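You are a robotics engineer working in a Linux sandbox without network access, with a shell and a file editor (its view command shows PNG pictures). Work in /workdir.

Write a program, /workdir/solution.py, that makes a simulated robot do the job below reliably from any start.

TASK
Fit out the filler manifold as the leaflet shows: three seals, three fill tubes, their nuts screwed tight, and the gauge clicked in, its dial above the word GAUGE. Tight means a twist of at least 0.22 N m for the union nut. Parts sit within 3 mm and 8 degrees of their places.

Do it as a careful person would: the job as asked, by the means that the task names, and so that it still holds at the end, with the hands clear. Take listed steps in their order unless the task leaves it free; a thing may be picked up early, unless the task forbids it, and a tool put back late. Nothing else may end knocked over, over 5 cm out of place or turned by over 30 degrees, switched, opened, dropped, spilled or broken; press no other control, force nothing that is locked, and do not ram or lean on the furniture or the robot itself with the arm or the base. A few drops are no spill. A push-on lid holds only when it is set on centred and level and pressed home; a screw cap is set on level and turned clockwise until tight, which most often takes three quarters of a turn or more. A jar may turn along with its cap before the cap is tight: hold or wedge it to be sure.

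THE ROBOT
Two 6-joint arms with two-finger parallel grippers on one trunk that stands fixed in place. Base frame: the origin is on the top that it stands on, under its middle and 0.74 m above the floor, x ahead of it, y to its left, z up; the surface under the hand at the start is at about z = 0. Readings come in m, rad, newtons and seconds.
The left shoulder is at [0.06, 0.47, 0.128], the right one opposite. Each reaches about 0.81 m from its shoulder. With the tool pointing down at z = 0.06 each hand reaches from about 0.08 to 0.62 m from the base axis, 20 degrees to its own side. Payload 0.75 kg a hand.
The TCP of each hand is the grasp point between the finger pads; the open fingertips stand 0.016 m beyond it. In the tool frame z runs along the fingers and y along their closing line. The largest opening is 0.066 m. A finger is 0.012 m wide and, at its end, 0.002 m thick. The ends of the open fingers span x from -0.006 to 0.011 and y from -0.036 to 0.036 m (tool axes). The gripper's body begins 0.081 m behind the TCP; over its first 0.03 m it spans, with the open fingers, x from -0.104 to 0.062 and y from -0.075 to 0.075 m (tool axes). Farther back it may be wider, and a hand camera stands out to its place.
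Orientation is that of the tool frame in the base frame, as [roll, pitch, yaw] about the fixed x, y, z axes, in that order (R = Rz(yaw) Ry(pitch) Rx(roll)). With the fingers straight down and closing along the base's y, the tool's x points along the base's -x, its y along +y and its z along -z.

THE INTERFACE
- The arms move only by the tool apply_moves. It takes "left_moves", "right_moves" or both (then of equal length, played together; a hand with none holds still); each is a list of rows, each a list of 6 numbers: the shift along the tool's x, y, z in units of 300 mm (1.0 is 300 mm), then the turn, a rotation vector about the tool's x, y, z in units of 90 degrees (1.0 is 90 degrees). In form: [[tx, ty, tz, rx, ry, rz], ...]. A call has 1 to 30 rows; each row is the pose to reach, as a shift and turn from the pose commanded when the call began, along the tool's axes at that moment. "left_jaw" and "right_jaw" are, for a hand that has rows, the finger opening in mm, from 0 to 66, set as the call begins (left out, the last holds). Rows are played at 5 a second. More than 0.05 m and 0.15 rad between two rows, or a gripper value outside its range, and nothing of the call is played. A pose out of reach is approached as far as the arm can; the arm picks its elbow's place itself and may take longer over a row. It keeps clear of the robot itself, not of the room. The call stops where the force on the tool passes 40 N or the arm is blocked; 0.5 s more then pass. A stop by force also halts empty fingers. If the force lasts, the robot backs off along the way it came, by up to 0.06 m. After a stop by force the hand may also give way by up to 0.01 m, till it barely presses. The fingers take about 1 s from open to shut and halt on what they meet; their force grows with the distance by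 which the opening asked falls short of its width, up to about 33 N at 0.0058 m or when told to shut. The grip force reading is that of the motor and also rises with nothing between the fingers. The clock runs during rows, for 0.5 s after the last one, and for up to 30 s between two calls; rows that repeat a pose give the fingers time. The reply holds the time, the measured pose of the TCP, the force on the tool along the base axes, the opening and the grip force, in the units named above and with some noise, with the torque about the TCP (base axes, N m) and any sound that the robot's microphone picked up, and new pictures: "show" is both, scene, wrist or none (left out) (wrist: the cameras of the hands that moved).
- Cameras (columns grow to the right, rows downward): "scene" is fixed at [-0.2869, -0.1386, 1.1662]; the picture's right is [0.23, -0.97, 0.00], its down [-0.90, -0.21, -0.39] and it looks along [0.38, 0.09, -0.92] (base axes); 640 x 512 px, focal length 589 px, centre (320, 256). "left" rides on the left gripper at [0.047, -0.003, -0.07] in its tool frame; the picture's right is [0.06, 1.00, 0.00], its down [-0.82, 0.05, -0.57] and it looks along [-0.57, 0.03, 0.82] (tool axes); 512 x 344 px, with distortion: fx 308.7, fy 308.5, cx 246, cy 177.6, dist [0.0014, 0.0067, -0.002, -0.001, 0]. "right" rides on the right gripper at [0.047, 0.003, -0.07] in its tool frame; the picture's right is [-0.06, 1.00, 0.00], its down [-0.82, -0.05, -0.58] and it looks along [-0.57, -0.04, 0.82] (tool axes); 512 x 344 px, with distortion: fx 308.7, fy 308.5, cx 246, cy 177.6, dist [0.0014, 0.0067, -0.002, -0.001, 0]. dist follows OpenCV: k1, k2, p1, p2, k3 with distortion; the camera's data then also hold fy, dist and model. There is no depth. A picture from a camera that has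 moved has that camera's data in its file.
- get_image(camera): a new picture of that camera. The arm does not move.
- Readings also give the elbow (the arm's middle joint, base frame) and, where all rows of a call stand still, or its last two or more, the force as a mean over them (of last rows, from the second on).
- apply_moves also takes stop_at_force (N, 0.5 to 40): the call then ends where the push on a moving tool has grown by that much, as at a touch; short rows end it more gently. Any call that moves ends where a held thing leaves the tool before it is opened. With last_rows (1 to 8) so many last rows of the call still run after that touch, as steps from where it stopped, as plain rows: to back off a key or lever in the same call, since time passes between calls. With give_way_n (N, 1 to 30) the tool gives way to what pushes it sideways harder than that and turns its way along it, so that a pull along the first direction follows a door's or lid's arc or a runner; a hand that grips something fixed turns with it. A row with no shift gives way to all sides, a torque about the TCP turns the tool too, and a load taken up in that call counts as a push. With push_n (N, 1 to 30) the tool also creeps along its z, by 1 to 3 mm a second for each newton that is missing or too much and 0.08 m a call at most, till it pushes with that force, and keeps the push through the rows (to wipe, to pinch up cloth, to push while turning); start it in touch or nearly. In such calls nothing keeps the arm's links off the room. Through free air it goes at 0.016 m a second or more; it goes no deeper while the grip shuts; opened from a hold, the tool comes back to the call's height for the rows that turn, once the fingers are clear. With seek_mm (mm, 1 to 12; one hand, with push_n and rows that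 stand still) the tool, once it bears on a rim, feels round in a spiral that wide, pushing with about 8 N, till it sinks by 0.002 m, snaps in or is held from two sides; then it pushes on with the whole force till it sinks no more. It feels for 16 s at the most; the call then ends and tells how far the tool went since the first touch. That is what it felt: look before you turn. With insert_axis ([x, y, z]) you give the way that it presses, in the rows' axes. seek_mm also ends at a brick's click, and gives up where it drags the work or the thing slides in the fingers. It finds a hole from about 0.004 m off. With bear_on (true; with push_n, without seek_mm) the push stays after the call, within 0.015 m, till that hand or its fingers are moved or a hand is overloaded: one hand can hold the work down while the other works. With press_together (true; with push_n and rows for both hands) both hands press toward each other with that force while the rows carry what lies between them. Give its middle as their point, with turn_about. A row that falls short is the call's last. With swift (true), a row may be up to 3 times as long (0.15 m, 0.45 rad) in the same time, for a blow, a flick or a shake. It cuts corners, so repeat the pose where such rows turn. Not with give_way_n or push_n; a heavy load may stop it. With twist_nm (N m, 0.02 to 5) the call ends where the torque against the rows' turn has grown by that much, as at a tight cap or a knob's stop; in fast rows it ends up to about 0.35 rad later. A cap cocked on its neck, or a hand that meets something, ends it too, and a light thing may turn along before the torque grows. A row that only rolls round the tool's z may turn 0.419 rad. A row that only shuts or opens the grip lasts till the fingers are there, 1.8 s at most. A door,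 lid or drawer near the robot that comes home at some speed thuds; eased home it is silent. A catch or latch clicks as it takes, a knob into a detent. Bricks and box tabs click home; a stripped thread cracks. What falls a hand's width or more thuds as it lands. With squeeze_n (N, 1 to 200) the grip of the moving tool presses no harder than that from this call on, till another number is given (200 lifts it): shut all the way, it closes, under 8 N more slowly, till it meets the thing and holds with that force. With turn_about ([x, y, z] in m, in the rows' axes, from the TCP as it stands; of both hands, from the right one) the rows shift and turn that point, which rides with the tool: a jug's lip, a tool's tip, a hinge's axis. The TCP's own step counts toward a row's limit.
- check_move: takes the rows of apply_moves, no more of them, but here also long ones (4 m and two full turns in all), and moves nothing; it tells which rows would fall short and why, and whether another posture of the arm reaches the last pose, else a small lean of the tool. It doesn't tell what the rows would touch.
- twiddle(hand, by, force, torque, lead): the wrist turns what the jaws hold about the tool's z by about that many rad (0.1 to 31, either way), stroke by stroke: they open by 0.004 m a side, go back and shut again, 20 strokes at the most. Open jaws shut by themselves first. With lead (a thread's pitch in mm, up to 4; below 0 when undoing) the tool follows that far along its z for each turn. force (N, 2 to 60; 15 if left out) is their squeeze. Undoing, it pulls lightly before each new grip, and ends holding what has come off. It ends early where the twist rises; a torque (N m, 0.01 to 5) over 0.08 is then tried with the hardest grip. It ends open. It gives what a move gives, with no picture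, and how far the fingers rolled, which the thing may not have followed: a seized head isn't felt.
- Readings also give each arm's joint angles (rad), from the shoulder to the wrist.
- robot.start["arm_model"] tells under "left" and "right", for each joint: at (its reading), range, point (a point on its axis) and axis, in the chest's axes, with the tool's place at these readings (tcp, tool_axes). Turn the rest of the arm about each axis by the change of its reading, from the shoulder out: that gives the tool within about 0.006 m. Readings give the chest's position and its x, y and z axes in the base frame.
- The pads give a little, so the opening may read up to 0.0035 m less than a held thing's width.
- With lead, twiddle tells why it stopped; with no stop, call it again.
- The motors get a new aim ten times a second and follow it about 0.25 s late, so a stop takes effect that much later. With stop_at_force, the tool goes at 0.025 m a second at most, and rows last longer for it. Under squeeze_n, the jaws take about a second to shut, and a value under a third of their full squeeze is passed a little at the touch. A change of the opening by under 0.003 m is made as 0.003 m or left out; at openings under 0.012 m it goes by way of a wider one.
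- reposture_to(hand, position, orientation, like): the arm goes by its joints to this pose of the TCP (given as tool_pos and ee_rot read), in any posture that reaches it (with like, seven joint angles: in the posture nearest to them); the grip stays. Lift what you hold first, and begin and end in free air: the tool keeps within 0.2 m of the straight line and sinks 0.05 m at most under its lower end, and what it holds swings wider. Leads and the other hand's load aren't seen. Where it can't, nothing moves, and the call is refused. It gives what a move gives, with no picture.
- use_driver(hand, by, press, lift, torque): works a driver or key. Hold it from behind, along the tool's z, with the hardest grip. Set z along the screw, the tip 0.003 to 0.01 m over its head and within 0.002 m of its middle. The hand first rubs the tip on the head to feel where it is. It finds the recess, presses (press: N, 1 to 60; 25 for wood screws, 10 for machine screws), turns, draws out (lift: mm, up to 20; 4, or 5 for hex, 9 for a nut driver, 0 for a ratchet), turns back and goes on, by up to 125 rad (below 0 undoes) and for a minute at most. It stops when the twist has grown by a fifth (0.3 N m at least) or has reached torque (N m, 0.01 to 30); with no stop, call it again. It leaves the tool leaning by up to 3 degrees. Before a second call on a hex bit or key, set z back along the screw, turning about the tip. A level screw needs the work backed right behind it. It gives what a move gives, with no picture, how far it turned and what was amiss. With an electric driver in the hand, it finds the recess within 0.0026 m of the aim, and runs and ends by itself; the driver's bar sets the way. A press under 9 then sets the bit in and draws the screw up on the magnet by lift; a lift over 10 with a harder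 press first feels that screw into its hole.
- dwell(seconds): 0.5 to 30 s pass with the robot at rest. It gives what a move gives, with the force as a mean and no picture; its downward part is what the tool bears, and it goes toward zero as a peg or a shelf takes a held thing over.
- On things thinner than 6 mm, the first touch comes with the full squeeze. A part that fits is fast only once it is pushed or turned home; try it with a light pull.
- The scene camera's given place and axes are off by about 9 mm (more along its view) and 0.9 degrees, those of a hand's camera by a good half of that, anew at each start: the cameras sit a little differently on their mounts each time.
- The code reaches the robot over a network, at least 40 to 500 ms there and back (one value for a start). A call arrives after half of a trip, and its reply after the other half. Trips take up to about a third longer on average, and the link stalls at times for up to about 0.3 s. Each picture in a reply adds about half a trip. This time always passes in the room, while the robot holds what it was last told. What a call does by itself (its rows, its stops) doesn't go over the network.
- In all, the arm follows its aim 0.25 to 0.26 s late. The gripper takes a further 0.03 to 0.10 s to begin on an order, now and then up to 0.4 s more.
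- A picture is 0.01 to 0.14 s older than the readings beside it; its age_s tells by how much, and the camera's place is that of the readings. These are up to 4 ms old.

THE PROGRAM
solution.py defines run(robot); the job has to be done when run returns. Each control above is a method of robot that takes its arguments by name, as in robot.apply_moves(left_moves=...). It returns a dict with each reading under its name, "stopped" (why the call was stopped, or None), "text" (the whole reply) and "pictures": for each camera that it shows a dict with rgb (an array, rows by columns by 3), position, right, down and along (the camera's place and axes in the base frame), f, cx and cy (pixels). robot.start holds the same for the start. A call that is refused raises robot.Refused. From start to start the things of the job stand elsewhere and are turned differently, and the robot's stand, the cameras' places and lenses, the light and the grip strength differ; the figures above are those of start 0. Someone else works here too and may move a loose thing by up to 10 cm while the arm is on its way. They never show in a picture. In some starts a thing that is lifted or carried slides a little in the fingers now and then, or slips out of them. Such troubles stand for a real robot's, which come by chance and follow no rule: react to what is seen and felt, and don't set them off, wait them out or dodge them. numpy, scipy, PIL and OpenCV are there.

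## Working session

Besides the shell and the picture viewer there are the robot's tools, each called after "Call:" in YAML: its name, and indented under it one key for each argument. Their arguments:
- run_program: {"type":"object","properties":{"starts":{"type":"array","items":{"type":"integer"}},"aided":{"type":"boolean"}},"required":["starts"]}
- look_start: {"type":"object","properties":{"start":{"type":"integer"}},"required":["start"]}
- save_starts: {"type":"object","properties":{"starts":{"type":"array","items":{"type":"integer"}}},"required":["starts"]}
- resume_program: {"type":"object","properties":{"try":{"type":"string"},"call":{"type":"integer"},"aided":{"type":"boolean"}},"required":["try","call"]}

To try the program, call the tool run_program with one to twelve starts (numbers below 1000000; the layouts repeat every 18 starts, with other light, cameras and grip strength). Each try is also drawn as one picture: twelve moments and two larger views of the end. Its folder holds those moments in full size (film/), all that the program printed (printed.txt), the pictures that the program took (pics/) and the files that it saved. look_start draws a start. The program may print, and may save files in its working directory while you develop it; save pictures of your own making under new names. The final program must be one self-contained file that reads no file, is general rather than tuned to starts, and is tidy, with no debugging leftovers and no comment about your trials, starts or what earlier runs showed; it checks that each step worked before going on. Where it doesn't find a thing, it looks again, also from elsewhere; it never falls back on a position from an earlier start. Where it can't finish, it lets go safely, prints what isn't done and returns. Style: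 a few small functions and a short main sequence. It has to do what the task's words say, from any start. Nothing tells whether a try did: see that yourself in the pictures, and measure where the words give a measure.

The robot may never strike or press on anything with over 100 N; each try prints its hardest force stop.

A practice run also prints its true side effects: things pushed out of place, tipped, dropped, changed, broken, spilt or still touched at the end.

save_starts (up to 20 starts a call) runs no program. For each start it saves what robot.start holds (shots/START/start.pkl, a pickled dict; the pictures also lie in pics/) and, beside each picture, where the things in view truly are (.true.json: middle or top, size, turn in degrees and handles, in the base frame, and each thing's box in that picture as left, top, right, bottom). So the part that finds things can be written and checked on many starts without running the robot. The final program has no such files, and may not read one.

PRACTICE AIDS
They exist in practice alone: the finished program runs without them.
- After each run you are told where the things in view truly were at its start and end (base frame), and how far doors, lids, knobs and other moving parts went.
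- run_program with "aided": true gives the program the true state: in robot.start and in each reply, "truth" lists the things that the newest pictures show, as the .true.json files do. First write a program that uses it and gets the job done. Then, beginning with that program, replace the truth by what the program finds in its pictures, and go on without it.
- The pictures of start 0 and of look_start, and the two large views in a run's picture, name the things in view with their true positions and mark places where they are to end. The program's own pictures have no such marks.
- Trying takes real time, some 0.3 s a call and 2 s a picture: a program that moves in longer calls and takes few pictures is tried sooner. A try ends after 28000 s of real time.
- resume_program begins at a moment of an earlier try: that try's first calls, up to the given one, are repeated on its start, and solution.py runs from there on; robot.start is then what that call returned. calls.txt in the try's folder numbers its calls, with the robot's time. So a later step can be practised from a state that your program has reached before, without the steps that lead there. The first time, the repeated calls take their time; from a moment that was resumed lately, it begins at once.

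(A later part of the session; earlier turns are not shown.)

```bash
cd /workdir; cat src/h_job.py
```

```text
# ---------------------------------------------------------------- the job

# The union nut's thread is three turns long; the torque that counts as tight allows for the friction in its reading.
THREAD = 6 * np.pi
TIGHT = 0.42
NUT_OPENING = 0.054


def spare(station, model, place):
    """The part of a kind that is at the place already, or else all that are not fitted; lost ones are sought."""
    def known():
        return [part for part in station.parts if part.model is model and not part.fitted]

    find_loose_parts(station, count=4 if known() else 16)
    if not known():
        raise Trouble(f'no {model.name} was found')
    place = apply(station.manifold, place[None])[0]
    return [part for part in known() if part.seat and norm((part.middle() - place)[:2]) < 0.02] or known()


def port_seat(station, port, height, depth, over):
    return Seat(station.manifold @ pose(port + height * Z) @ SPINS, depth, over, (manifold_edges, station.manifold))


def seal_is_seated(station, arm, seal):
    """Measures the seal on its port from two sides."""
    views, goal = [arm.view()], seal.pose
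    pitches = np.array([-15, 0, 15, 30]) * DEG
    options = viewpoints(arm, station.solids(arm), [goal[:3, 3]], [0.14], FULL_TURN[::3], pitches, 0.015)
    across = np.abs(arm.tool(options)[:, :3, 1] @ arm.tool()[:3, 1])
    if len(options):
        views.append(station.look(arm, options[np.argmin(3 * across + norm(options - arm.q))]))
    for view in views:
        view.camera = pose(-drift(station, [view], seal.seat)) @ view.camera
    sights, spread = [(view, seal_top_edges) for view in views], [3 * MM] * 3 + [0.15, 0.15, 1e-4]
    seal.pose, share, _ = fit_edges(sights, goal, spread, (10, 6, 4, 2.5), pose(5 * MM * Z))
    off = to_twist(pose(-5 * MM * Z) @ inv(goal) @ seal.pose @ pose(5 * MM * Z))
    note('seated?', share, off / MM, true_of(seal))
    cocked = off[2] > 1.2 * MM and norm(off[3:5]) > 5 * DEG
    return share > 0.5 and norm(off[:2]) < 2.2 * MM and off[2] < 2.6 * MM and not cocked


def fit_seal(station, port):
    seat = port_seat(station, port, -2 * MM, 0, 0.022)
    seals = spare(station, SEAL, port)
    seal, arm = bring(station, seals, SEAL_ON_PORT_HOLD if seals[0].seat else SEAL_HOLD, seat)
    seal.fitted = seal_is_seated(station, arm, seal)
    if not seal.fitted:
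        seal.pose = pose(seal.pose[:3, 3])
        raise Trouble('the seal did not sit in its recess')


def fit_tube(station, port):
    seal = station.manifold @ pose(port - 2 * MM * Z)
    seat = port_seat(station, port, -0.1265, 0.1345, 0.147)._replace(landmark=(seal_top_edges, seal))
    tube, arm = bring(station, spare(station, TUBE, port), TUBE_HOLD, seat)
    T, share = fit_part([arm.view()], TUBE, tube.pose, [2 * MM] * 3 + [1e-4] * 3)
    note('tube home?', share, to_twist(inv(tube.pose) @ T) / MM, true_of(tube))
    tube.fitted = share > 0.45 and T[2, 3] - tube.pose[2, 3] < 1.5 * MM
    if not tube.fitted:
        raise Trouble('the tube is not down on its seal')


def fit_nut(station, port):
    nut, _ = bring(station, spare(station, NUT, port), NUT_HOLD, port_seat(station, port, -1 * MM, 0.02, 0.055))
    nut.fitted = True


def twist(arm, by):
    """Rolls the wrist clockwise, seen from above; gives the torque that it then holds."""
    rows = int(abs(by) / 0.38) + 1
    arm.send(arm.aim + np.outer(np.r_[np.arange(1, rows + 1) / rows, 1], [0, 0, 0, 0, 0, -arm.side * by]))
    return abs(arm.reply[arm.name + '_wrist_torque'][2])


def stroke(arm, grip, squeeze, stride, most, limit):
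    """Grips the nut and turns it in strides, up to an angle or a torque; gives both, with open jaws."""
    arm.settle(grip, PAD * Z, 0.8 * MM, 5)
    arm.relax(7, jaw=0, squeeze_n=squeeze)
    if not holds(arm, NUT_HOLD):
        raise Trouble('the fingers missed the nut')
    arm.nudge(raised(arm.tool(), -MM), PAD * Z, push=2)
    first, torque = arm.q[5], 0
    for _ in range(count := int(most / stride) + 1):
        torque = twist(arm, most / count / (1 if torque < 0.2 else 2))
        if torque >= limit:
            break
    arm.send(np.r_[arm.aim[:5], arm.q[5]][None])
    arm.hold(4, jaw=NUT_OPENING)
    note('stroke', abs(arm.q[5] - first), torque)
    return abs(arm.q[5] - first), torque


def free_roll(station, arm, nut):
    """The longest clockwise roll round the nut that is free: how good it is, its first grip and its angle."""
    tools = nut.pose @ SPINS @ low_grip(0, 4 * MM, pad=PAD * [0.3, 0, 1])
    rolls, merits = arm.side * arm.joints(tools)[:, 5], merit(station, arm, tools, HOVER, NUT_OPENING, nut)
    runs = itertools.groupby(np.argsort(-rolls), lambda i: np.isfinite(merits[i]) and abs(rolls[i]) < 2.7)
    run = max((list(run) for free, run in runs if free), key=len, default=[0])
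    return np.median(merits[run]) + len(run) / 10, tools[run[0]], rolls[run[0]] - rolls[run[-1]]


def tighten_nut(station, port):
    """Runs the nut down most of its thread with a light grip, then in small steps with a firm one until tight."""
    place = apply(station.manifold, port[None])[0]
    nut = min((part for part in station.parts if part.model is NUT), key=lambda part: norm(part.pose[:3, 3] - place))
    arm = max(station.arms, key=lambda arm: free_roll(station, arm, nut)[0])
    _, grip, roll = free_roll(station, arm, nut)
    note('roll', arm.name, roll)
    if roll < 1:
        raise Trouble('no hand has room to turn the nut')
    station.take_turn(arm)
    view = station.look(arm, arm.joints(raised(grip, HOVER)), jaw=NUT_OPENING)
    grip = pose(drift(station, [view], nut.seat)) @ grip
    arm.glide(raised(grip, 0.008))
    torque = 0
    for _ in range(int(1.5 * THREAD / roll) + 4):
        free = 0.93 * THREAD - nut.turned
        firm = free < 0.3 or torque >= 0.2
        manner = (200, 0.08, min(roll, 2.6), TIGHT) if firm else (18, 1.3, min(roll, free), 0.2)
        turn, torque = stroke(arm, raised(grip, -6 * MM * min(nut.turned / THREAD, 1)), *manner)
        nut.turned += turn
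        if firm and torque >= TIGHT:
            break
        for _ in range(2):
            twist(arm, -turn / 2)
    else:
        raise Trouble('the nut did not get tight')
    note('tight', nut.turned / 2 / np.pi, torque)
    if nut.turned < 0.75 * THREAD:
        raise Trouble('the nut jammed before it was down')
    arm.withdraw(HOVER + 0.01)


def click_in(arm, put):
    """Presses the plug home, harder each time; without a sound of the catch, a light pull has to show that it holds."""
    for force in (8, 13, 18, 23, 28):
        if not arm.clicked():
            arm.nudge(raised(put, arm.miss(put, PAD)[2]), PAD, push=force, rest=3)
            note('press', force, arm.miss(put, PAD) / MM, arm.reply[arm.name + '_ft_force'])
    if not arm.clicked():
        arm.relax()
        low = arm.tool()
        for _ in range(2):
            arm.nudge(raised(arm.tool(), 2.5 * MM), PAD, push=0)
        if arm.miss(low, PAD)[2] > 2 * MM or arm.miss(put, PAD)[2] > 3 * MM:
            raise Trouble('the gauge did not click in')


def socket_seat(station):
    home = station.manifold @ pose(SOCKET - 0.0135 * Z) @ ON_ITS_PLUG
    return Seat(home[None], 0.0135, HOVER, (manifold_edges, station.manifold))


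def stand_seat(station, gauge):
    """Looks at the stand from close by; gives the gauge's poses in it from which it can be taken on to the socket."""
    for view in views_round(station, station.stand[:3, 3] + 0.025 * Z, 1):
        T, share, _ = fit_edges([(view, STAND.edges)], station.stand, [3 * MM, 3 * MM, MM, 1e-3, 1e-3, 0.05], wide=True)
        note('stand', share, to_twist(inv(station.stand) @ T) / MM)
        station.stand = T if share > 0.5 else station.stand
    poses = station.stand @ pose(16.5 * MM * Z) @ SPINS @ ON_ITS_PLUG
    poses = good_sources(station, gauge, GAUGE_BY_FACES, poses, socket_seat(station))
    return Seat(poses, 0.015, HOVER, (STAND.edges, station.stand))


def fit_gauge(station):
    """Clicks the gauge in with its dial to the front; where it can, it first stands it up to take it from above."""
    gauge, socket = spare(station, GAUGE, SOCKET)[0], socket_seat(station)
    flat = abs(gauge.pose[2, 2]) > 0.7
    hold, first_hold = (GAUGE_BY_RIM, GAUGE_BY_RIM) if flat else (GAUGE_BY_FACES, GAUGE_ON_EDGE)
    direct = plan_carry(station, [gauge], hold, socket)
    if flat or not direct:
        stand = stand_seat(station, gauge)
        if len(stand.poses) and (not direct or plan_carry(station, [gauge], first_hold, stand)):
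            bring(station, [gauge], first_hold, stand)
            hold = GAUGE_BY_FACES
            checkpoint(station, 'stood')
    bring(station, [gauge], hold, socket, click_in)
    gauge.fitted = True


def check_gauge(station):
    goal = socket_seat(station).poses[0]
    T, share = fit_part(views_round(station, goal[:3, 3], 2), GAUGE, goal, [2 * MM] * 3 + [0.003, 0.003, 0.1])
    off = to_twist(inv(goal) @ T)
    note('gauge check', share, off / MM, true_of(Part(GAUGE, goal)))
    if share < 0.4 or norm(off[:3]) > 3 * MM or norm(off[3:]) > 8 * DEG:
        raise Trouble('the gauge is not seen in its place')


def back_off(station):
    """Frees the busy hand and lifts it clear; what it still holds is first lowered until it rests on something."""
    arm = station.busy
    station.mishaps.append(arm.tool())
    if len(arm.load) and arm.width > 5 * MM:
        with contextlib.suppress(Trouble):
            sink(arm, raised(arm.tool(), -arm.tool()[2, 3]), PAD, 0.012, (0, 0.5))
    arm.load = NO_BALLS
    with contextlib.suppress(Trouble):
        arm.hold(5, jaw=min(arm.width + GAP / 2, OPEN))
        arm.withdraw(0.03 * (arm.tool()[2, 3] < 0.3))


def attempt(station, name, step, *details):
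    """Tries a step until it has worked, eight times at most."""
    for _ in range(8):
        try:
            step(station, *details)
            return True
        except FAULTS as fault:
            note('TROUBLE', step.__name__, fault if isinstance(fault, Trouble) else traceback.format_exc())
            reason = fault
            back_off(station)
    print(f'Gave up on {name}: {reason}.')
    return False


def get_ready(station):
    for arm in station.arms:
        calibrate(station, arm)
    survey(station)


STEPS = [('finding the manifold and the parts', get_ready),
         *[(f'the seal of head {k + 1}', fit_seal, PORTS[k]) for k in (0, 2, 1)],
         *[(f'the tube of head {k + 1}', fit_tube, PORTS[k]) for k in (2, 1, 0)],
         *[(f'{what} the nut of head {k + 1}', step, PORTS[k]) for k in (0, 2, 1)
           for what, step in (('setting', fit_nut), ('tightening', tighten_nut))],
         ('the gauge', fit_gauge), ('checking the gauge', check_gauge)]


def run(robot):
    station, steps = Station(robot), list(STEPS)
    while steps and attempt(station, *steps[0]):
        steps.pop(0)
    for arm in station.arms:
        with contextlib.suppress(*FAULTS):
            station.park(arm)
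    for name, *_ in steps:
        print('Not done:', name)
```

```bash
cd /workdir; cat src/g_handle.py
```

```text
# ---------------------------------------------------------------- planning a carry

# How a part is held: grips (cost, tool pose in its frame), turns that leave it alike, its width and squeeze,
# the point that enters a seat first, and balls (mm) that cover it.
Hold = collections.namedtuple('Hold', 'grips spins width squeeze tip balls')
# Where a part goes: its poses there, how deep its tip goes in, how high the way in begins, and a landmark's
# edges and pose.
Seat = collections.namedtuple('Seat', 'poses depth over landmark')

PAD = MM * np.array([2.5, 0, 12])
FINGER_END = MM * np.array([(-6, 0, 16), (8.7, 0, 16)])
SPINS = pose(axes=rot(FULL_TURN[::2, None] * Z))
GAP = 0.016
HOVER = 0.04


def low_grip(pitch, lowest, yaw=0, pad=PAD):
    """The tool's pose on an upright round part: pads on its axis, fingertips down to the given height."""
    axes = tool_axes(yaw * DEG, pitch * DEG)
    return pose((lowest - ((FINGER_END - pad) @ axes[2]).min()) * Z - axes @ pad, axes)


def round_grips(pitches, lowest, extra_cost=0):
    """Fingers that lean far forward touch with one corner only, so they reach a little farther."""
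    return [(abs(pitch) / 60 + extra_cost, low_grip(pitch, lowest, pad=PAD + 0.13 * MM * max(-pitch - 20, 0) * X))
            for pitch in pitches]


def face_grips(pitches):
    """Pads on the gauge's dial and back; pitch counts from the way in which its stem points."""
    return [(abs(pitch + 38) / 60,
             inv(ON_ITS_PLUG) @ pose(0.054 * Z, tool_axes(yaw * DEG, pitch * DEG)) @ pose(-PAD + 7 * MM * Z))
            for pitch in pitches for yaw in (90, -90)]


GAUGE_TIP = MM * np.array([54, 0, 12])
ON_ITS_PLUG = pose(axes=rot(Y * np.pi / 2)) @ pose(-GAUGE_TIP)
GAUGE_BALLS = [(0, 0, 12, 27), (32, 0, 12, 10), (48, 0, 12, 6)]

PITCHES = (0, 12, -12, 24, -24, 34, -34, -44, -51)
# A nut that lies on its side or upside down is taken round its middle, from any direction.
NUT_GRIPS = [*round_grips(PITCHES, 4 * MM), *round_grips(PITCHES, 11 * MM, 0.3),
             *[(1.2 + abs(pitch) / 300, pose(0.012 * Z, tool_axes(0, pitch * DEG)) @ pose(-PAD))
               for pitch in (46, 57, 68, 90, 125, 135, 143, 180, -90, -125, -135, -143)]]
# A gauge that lies flat is taken by its rim, from its back or from its dial.
RIM_GRIPS = [(abs(pitch - 20) / 150 + abs(skew) / 80 + back / 600,
              side @ low_grip(pitch, 3.5 * MM, skew + back + 180 * (pitch < 0), PAD - 7 * MM * Z))
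             for pitch in (17, 24, 11, 30, 36, 0, -20, -30, -38, -46) for skew in (0, 18, -18, 36, -36)
             for back in (0, 180) for side in (pose(), pose(0.024 * Z, rot(np.pi * X)))]
TUBE_GRIPS = [(abs(pitch - 64) / 60, low_grip(pitch, 0.1425)) for pitch in (64, 57, 71, 78)]

SEAL_HOLD = Hold(round_grips(PITCHES, 3 * MM) + round_grips((46, 57), 3 * MM, 1),
                 np.vstack([SPINS, pose(0.01 * Z, rot(np.pi * X)) @ SPINS]), 0.024, 6, 0 * Z, [(0, 0, 5, 12)])
SEAL_ON_PORT_HOLD = SEAL_HOLD._replace(grips=round_grips(PITCHES, 5.5 * MM))
NUT_HOLD = Hold(NUT_GRIPS, SPINS, 0.04, 20, 0.02 * Z, [(0, 0, 15, 20)])
TUBE_HOLD = Hold(TUBE_GRIPS, SPINS, 0.012, 200, 0 * Z, [(0, 0, z, 7) for z in range(5, 140, 15)])
GAUGE_BY_RIM = Hold(RIM_GRIPS, pose()[None], 0.05, 200, GAUGE_TIP, GAUGE_BALLS)
GAUGE_BY_FACES = Hold(face_grips((-38, -30, -46)), pose()[None], 0.024, 200, GAUGE_TIP, GAUGE_BALLS)
GAUGE_ON_EDGE = GAUGE_BY_FACES._replace(
    grips=face_grips((-38, -30, -46, -55, -67, -78, -90, -105, -120, -20, 20, 38, 55, 67, 78, 90, 105, 120)))


def from_above(tools):
    return tools[..., 2, 2] < -0.15


def merit(station, arm, tools, top, width, but):
    """How good each tool pose is for going straight up to a height and down: free of things and within reach."""
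    tips = np.vstack([FINGER_END + way * width / 2 * Y for way in (1, -1)])
    worst = np.where(from_above(tools) & (apply(tools, tips)[..., 2].min(-1) > -2.5 * MM), 0, -np.inf)
    table, *solids = station.solids(arm, but, other_arm=False)
    for height in (0, top, top / 2):
        if np.isinf(worst).all():
            break
        q = arm.joints(raised(tools, height))
        body = (apply(raised(tools, height), HAND_BALLS[:, :3])[..., 2] - HAND_BALLS[:, 3]).min(-1)
        score = 2 * np.minimum(arm.slack(q) - 0.25, 0) + 1.5 * np.minimum(q[:, 2] - 0.95, 0)
        score -= 2 * np.abs(tools[:, 2, 1])
        ok = (arm.slack(q) > 0.02) & np.isfinite(worst)
        room = np.minimum(arm.clearance(q[ok], solids + placed(pose(-0.015 * Z), [table]), width, NO_BALLS), body[ok])
        score[ok] += np.where(room > 0.003, 60 * np.minimum(room - 0.015, 0), -np.inf)
        worst = np.where(ok, np.minimum(worst, score), -np.inf)
    for T in station.mishaps:
        worst -= 0.5 * np.exp(-(norm(turn_of(inv(T) @ tools)) / 0.4) ** 2) * (norm(tools[:, :2, 3] - T[:2, 3]) < 0.03)
    return worst


def rise_of(part):
    return max(part.seat.over if part.seat else 0, HOVER)


def carries(station, part, hold, sources, seat):
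    """For each arm and grip, the merits of taking the part at each source pose to each pose of the seat."""
    width = min(hold.width + GAP, OPEN)
    for arm, (cost, grip) in itertools.product(station.arms, hold.grips):
        first = merit(station, arm, sources @ grip, rise_of(part), width, part)
        if np.isfinite(first.max()):
            second = merit(station, arm, seat.poses @ grip, max(seat.over, HOVER), width, part)
            way = norm(arm.joints(sources @ grip)[:, None] - arm.joints(seat.poses @ grip))
            yield arm, grip, first[:, None] + second - cost - 0.04 * way


def plan_carry(station, parts, hold, seat):
    """The best choice of part, arm, grip and pose in the seat; the part's frame is spun to suit the grip."""
    best, plan = -np.inf, None
    for part in parts:
        for arm, grip, merits in carries(station, part, hold, part.pose @ hold.spins, seat):
            i, j = np.unravel_index(np.argmax(merits), merits.shape)
            if merits[i, j] > best:
                best, plan = merits[i, j], (part, arm, grip, part.pose @ hold.spins[i], seat.poses[j])
    if plan is None:
        return None
    part, arm, grip, part.pose, goal = plan
    note('plan', part.model.name, best, arm.name, 'pitch', np.arcsin((part.pose @ grip)[2, 0]) / DEG, arm.joints(part.pose @ grip), arm.joints(goal @ grip))
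    return part, arm, grip, goal


def good_sources(station, part, hold, poses, seat):
    """Those of the poses, which lie alike, from which the part could best be taken to the seat."""
    grips = [(cost, grip) for cost, grip in hold.grips
             if (poses[0] @ grip)[2, 2] < -0.6 and from_above(seat.poses[0] @ grip)]
    plain = hold._replace(grips=sorted(grips, key=lambda grip: grip[0])[:8])
    merits = np.full(len(poses), -np.inf)
    for _, _, table in carries(station, part, plain, poses, seat):
        merits = np.maximum(merits, table.max(1))
    best = np.argsort(-merits)[:40]
    return poses[best[merits[best] > merits[best[0]] - 0.4]]


def halfway_seats(station, part, hold, seat):
    """For each way of lying, free places on the bench from which the part could be taken to the seat."""
    for lie in LIES[part.model.name]:
        spots = RANDOM.uniform([-0.16, -0.42, -np.pi], [0.18, 0.3, np.pi], (900, 3))
        poses = station.manifold @ flat_pose(*spots.T) @ lie.rest
        balls = MM * np.array(hold.balls)
        gaps = distance(apply(poses, balls[:, :3]), station.solids(station.left, part, False)[1:]) - balls[:, 3]
        poses = good_sources(station, part, hold, poses[gaps.min(1) > 0.02 + hold.width / 2], seat)
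        if len(poses):
            yield Seat((poses[:, None] @ hold.spins[::3]).reshape(-1, 4, 4), 0, HOVER, None)


# ---------------------------------------------------------------- carrying

HOPS = np.vstack([0 * X, 0 * X, circle((0, 0, 0), 2.2, 5)[[0, 2, 4, 1, 3]]])
WIGGLE = 1.5 * MM * np.array([X, Y, -X, -Y, 0 * X])


def look_again(station, part, view):
    """Corrects a part's place from a close view, and gives how far it was off; a part that is gone is forgotten."""
    lie = lie_of(part.model, part.pose)
    seated = [3 * MM, 3 * MM, (1.2 if part.model is GAUGE else 0.3) * MM, 0.01, 0.01, 1]
    spread = np.minimum(lie.spread, seated if part.seat else 1)
    T, share = fit_part([view], lie, part.pose, np.minimum(spread, [1, 1, 1, 0.003, 0.003, 1]))
    for looser in (spread, spread * [2.5, 2.5, 1, 1, 1, 1]):
        if share < 0.75:
            other, better = fit_part([view], lie, part.pose, looser)
            T, share = (other, better) if better > share + 0.14 else (T, share)
    plain = lie is part.model and not part.seat
    note('again', part.model.name, share, view.agreement(lie.marks, T).mean() if plain else 1, to_twist(inv(part.pose) @ T) / MM)
    if share < (0.5 if plain else 0.35) or plain and view.agreement(lie.marks, T).mean() < 0.45:
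        station.parts.remove(part)
        station.lost = part.middle()
        note_parts(station, view)
        raise Trouble(f'the {part.model.name} is not where it was')
    moved, part.pose = norm(middle(lie, T) - part.middle()), T
    return moved


def holds(arm, hold):
    return -0.006 < arm.width - hold.width < 0.004


def drift(station, views, seat):
    """How far from its known place the hand camera sees the seat."""
    if seat.landmark is None:
        return 0 * X
    edges, T = seat.landmark
    mouth = inv(T) @ pose(seat.poses[0, :3, 3] + seat.depth * Z)
    others = [solid for part in station.parts if norm(part.pose[:3, 3] - T[:3, 3]) > 5 * MM for solid in part.solids()]
    spread = [0.8 * MM, 0.8 * MM, 0.15 * MM] + [0.003] * 3
    seen, share, _ = fit_edges([(view.without(others), edges) for view in views], T, spread, (4, 3, 2.5), mouth)
    shift = (seen @ mouth - T @ mouth)[:3, 3]
    note('drift', share, shift / MM)
    return shift * (share > 0.55 and norm(shift) < 2 * MM)


def sink(arm, put, tip, until, pushes, step=3.5 * MM):
    """Lowers the held part in short steps, with the next push at each stall; says whether it got down that far."""
    stalls = 0
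    while stalls < len(pushes) and (height := arm.miss(put, tip)[2]) > until:
        arm.nudge(raised(put, height - step), tip, push=pushes[stalls])
        stalls = stalls + 1 if arm.miss(put, tip)[2] > height - step / 4 else 0
        note('  sink', arm.miss(put, tip) / MM, arm.reply[arm.name + '_ft_force'])
    return stalls < len(pushes)


class Carry:
    """One arm's hold on one part; held is the part's pose in the tool's frame, and taken what that was at first."""

    def __init__(self, station, arm, part, hold):
        self.station, self.arm, self.part, self.hold = station, arm, part, hold
        self.opening = min(hold.width + GAP, OPEN)
        self.held = self.taken = None

    def take(self, grip):
        station, arm, part = self.station, self.arm, self.part
        station.take_turn(arm)
        for _ in range(3):
            view = station.look(arm, arm.joints(raised(part.pose @ grip, HOVER)), jaw=self.opening)
            moved = look_again(station, part, view)
            note_parts(station, view)
            if np.isinf(merit(station, arm, part.pose @ grip[None], rise_of(part), self.opening, part)[0]):
                raise Trouble(f'something is in the way of the {part.model.name}')
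            if moved < 0.006:
                break
        arm.glide(raised(part.pose @ grip, 0.02), rest=2, show='wrist')
        if look_again(station, part, arm.view()) > 0.006:
            raise Trouble(f'the {part.model.name} has moved')
        arm.glide(raised(part.pose @ grip, 0.006))
        arm.settle(part.pose @ grip, PAD, 0.8 * MM, 5)
        arm.relax(8, jaw=0, squeeze_n=self.hold.squeeze)
        note('shut', arm.width, arm.miss(part.pose @ grip, PAD) / MM)
        if not holds(arm, self.hold):
            arm.hold(6, jaw=self.opening)
            raise Trouble(f'the fingers missed the {part.model.name}')
        # The pads centre and square the part; only what lies in their plane stays as it was.
        off = to_twist(pose(-PAD) @ inv(arm.tool()) @ part.pose @ grip @ pose(PAD)) * [1, 0, 1, 0, 1, 0]
        self.held = self.taken = pose(PAD) @ from_twist(off) @ pose(-PAD) @ inv(grip)
        self.bear()
        station.parts.remove(part)

    def lift(self, height):
        """Straight up: clear of where the part was, and on to the height at which it travels if the arm can."""
        arm, start = self.arm, self.arm.tool()
        path = arm.line(start, raised(start, max(height - self.part.pose[2, 3], rise_of(self.part))), 0.012)
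        needed = arm.tool(path)[:, 2, 3] < start[2, 3] + rise_of(self.part) + 0.006
        free = (arm.slack(path) > 0.02) & (arm.clearance(path, self.station.solids(arm)) > 0.005)
        arm.follow(path[np.logical_and.accumulate(needed | free)], show='wrist')
        before = self.held
        self.measure(lie_of(self.part.model, self.part.pose).edges)
        if not self.slid(before, 3 * MM, 4 * DEG):
            self.held = before

    def slid(self, before, shift, turn):
        slide = to_twist(pose(-PAD) @ self.held @ inv(before) @ pose(PAD))
        return norm(slide[:3]) > shift or norm(slide[3:]) > turn

    def measure(self, edges):
        """Finds the part's pose in the tool's frame from the newest picture, searching wider until it fits."""
        arm, model, held, view, best = self.arm, self.part.model, self.held, self.arm.view(), 0.33
        if not holds(arm, self.hold):
            raise Trouble(f'the {model.name} slipped out')
        near = [(held, 0.6, 0, 1)] + [(self.taken, 0.6, sunk, 0.9) for sunk in (0, 3, 6, 9)]
        far = [(held, 1, 0, 0.85), (held, 2, 5, 0.85), (held, 2, 16, 0.5), (held, 2, 28, 0.5)]
        for origin, slide, sunk, enough in near + far:
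            if best < enough:
                start, pivot = raised(arm.tool() @ origin, -sunk * MM), inv(origin) @ pose(PAD)
                spread = [3 * MM * slide, 0.7 * MM, 3 * MM * slide, 0.012, 0.05 * slide, 0.012]
                T, share, _ = fit_edges([(view, edges)], start, spread, (8, 4, 2.5), pivot, wide=slide >= 1)
                swing = norm((T - start)[:3] @ np.r_[self.hold.tip, 1])
                if share > best + 0.05 + 9 * swing and norm(middle(model, T) - middle(model, start)) < 0.011:
                    self.held, best = inv(arm.tool()) @ T, share
        note('in hand', [round(float(best), 2)], to_twist(pose(-PAD) @ self.held @ inv(held) @ pose(PAD)) / MM, 'w', arm.width, 'TRUE', true_in_hand(arm, self.part, self.held), keep(arm, self.part, held))
        self.bear()
        return view.without(placed(arm.tool() @ self.held, model.solids))

    def bear(self):
        balls = MM * np.array(self.hold.balls)
        self.arm.load = np.c_[apply(self.held, balls[:, :3]), balls[:, 3]]

    def sight_tip(self, over):
        """Measures a held tube beside its seat, where its far end shows against the bare bench."""
        station, arm = self.station, self.arm
        tools = pose(np.vstack([circle((0, 0, 0), radius, 12) for radius in (50, 70, 90, 120)])) @ over
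        eyes, stem = (tools @ arm.eye)[:, None, :3, 3], apply(tools @ self.held, np.outer([0, 0.035, 0.07], Z))
        behind = np.hstack([stem + share * (stem - eyes) * stem[..., 2:] / (eyes - stem)[..., 2:]
                            for share in np.linspace(0, 1, 12)])
        q, solids = arm.joints(tools), station.solids(arm)
        bare = np.minimum(distance(behind, solids[1:]).min(1), 0.03)
        good = (arm.slack(q) > 0.03) & (arm.clearance(q, solids) > 0.012)
        station.look(arm, q[np.argmax(np.where(good, 100 * bare - norm(q - arm.joints(over)), -np.inf))])
        return self.measure(whole_tube_edges)

    def aim(self, seat, goal):
        """Brings the part over the seat and measures both, anew if it has slid; gives the tool's pose at home."""
        station, arm, long = self.station, self.arm, self.hold is TUBE_HOLD and seat.depth > 0
        for _ in range(3):
            views = [self.sight_tip(raised(goal @ inv(self.held), seat.over))] if long else []
            before = self.held
            station.look(arm, arm.joints(raised(goal @ inv(self.held), seat.over)))
            views.append(self.measure(lie_of(self.part.model, goal).edges))
            if not (self.slid(before, MM, DEG) if long else self.slid(before, 2 * MM, 2.5 * DEG)):
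                break
        if long and not self.slid(before, 3 * MM, 4 * DEG):
            self.held = before
        return pose(drift(station, views, seat)) @ goal @ inv(self.held)

    def set_in(self, seat, goal):
        """Lowers the part into the seat, trying round about if it lands on the rim; gives the tool's pose at home."""
        arm = self.arm
        for hop in HOPS:
            put = pose(hop) @ self.aim(seat, goal)
            tip = apply(self.held, self.hold.tip[None])[0]
            arm.glide(raised(put, seat.depth + 8 * MM))
            arm.settle(raised(put, seat.depth + 3.5 * MM), tip, 0.6 * MM, 6)
            if not seat.depth:
                arm.nudge(raised(put, -2 * MM), tip, push=2)
                for way in WIGGLE if seat.landmark else ():
                    arm.nudge(pose(way) @ raised(put, arm.miss(put, tip)[2]), tip, push=0.7)
                return put
            if sink(arm, put, tip, seat.depth - 8 * MM, (0, 0.3, 1)):
                break
            note('landed on the rim', hop / MM)
            arm.withdraw(0.012)
        else:
            raise Trouble(f'the {self.part.model.name} did not go in')
        for height in np.arange(seat.depth - 0.02, 0.005, -0.02):
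            arm.glide(raised(put, height), step=0.005, push=0)
            note('  down', arm.miss(put, tip) / MM, arm.reply[arm.name + '_ft_force'])
            if not sink(arm, put, tip, height + 0.006, (1, 2, 4)):
                break
        else:
            sink(arm, put, tip, 0.006, (0, 1, 2, 4))
            sink(arm, put, tip, -1 * MM, (0.5, 1.5))
        note('down', arm.miss(put, tip) / MM)
        if arm.miss(put, tip)[2] > 0.007:
            raise Trouble(f'the {self.part.model.name} stuck on its way in')
        return put

    def let_go(self):
        self.station.parts.append(self.part)
        self.arm.load = NO_BALLS
        self.arm.relax()
        self.arm.hold(5, jaw=min(self.hold.width + GAP * 0.75, OPEN))
        self.arm.withdraw(HOVER - 0.005, rest=2, show='wrist')

    def give_up(self, seat, goal):
        """Returns the part to where it was taken; one that has slipped out is expected in the seat that it was over."""
        station, arm, part = self.station, self.arm, self.part
        arm.hold(4, show='wrist')
        arm.view()
        now = arm.tool() @ self.held
        station.lost = middle(part.model, now)
        if holds(arm, self.hold):
            station.mishaps.append(arm.tool())
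            height = max(part.pose[2, 3] + rise_of(part), goal[2, 3] + seat.over)
            arm.withdraw(max(height - now[2, 3], 0), step=0.006)
            self.set_in(part.seat or Seat(part.pose[None], 0, HOVER, None), part.pose)
            return self.let_go()
        if seat.landmark and norm(station.lost[:2] - middle(part.model, goal)[:2]) < 0.025:
            part.pose, part.seat = goal, seat
        if part.seat and norm((station.lost - part.middle())[:2]) < 0.025:
            station.parts.append(part)


def carry(station, parts, hold, seat, finish=None):
    """Takes one of the parts to the seat; gives it and the arm, which ends above it. What has latched stays in."""
    plan = plan_carry(station, parts, hold, seat)
    if plan is None:
        for part in parts:
            part.doubtful = part.seat is None
        raise Trouble(f'no arm can carry the {parts[0].model.name}')
    part, arm, grip, goal = plan
    job = Carry(station, arm, part, hold)
    job.take(grip)
    arm.heard = ''
    try:
        job.lift(goal[2, 3] + seat.over)
        put = job.set_in(seat, goal)
        if finish:
            finish(arm, put)
    except FAULTS:
        note('carry trouble', traceback.format_exc()[-100:].replace('\n', ' '), arm.width)
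        if not (finish and arm.clicked()):
            job.give_up(seat, goal)
            raise
    part.pose, part.seat = goal, seat if seat.landmark else None
    job.let_go()
    return part, arm


def bring(station, parts, hold, seat, finish=None):
    """Carries a part to the seat, by way of a free place on the bench where no grip serves for the whole way."""
    if plan_carry(station, parts, hold, seat) is None:
        for halfway in halfway_seats(station, parts[0], hold, seat):
            if plan_carry(station, parts, hold, halfway):
                parts = [carry(station, parts, hold, halfway)[0]]
                break
    return carry(station, parts, hold, seat, finish)
```

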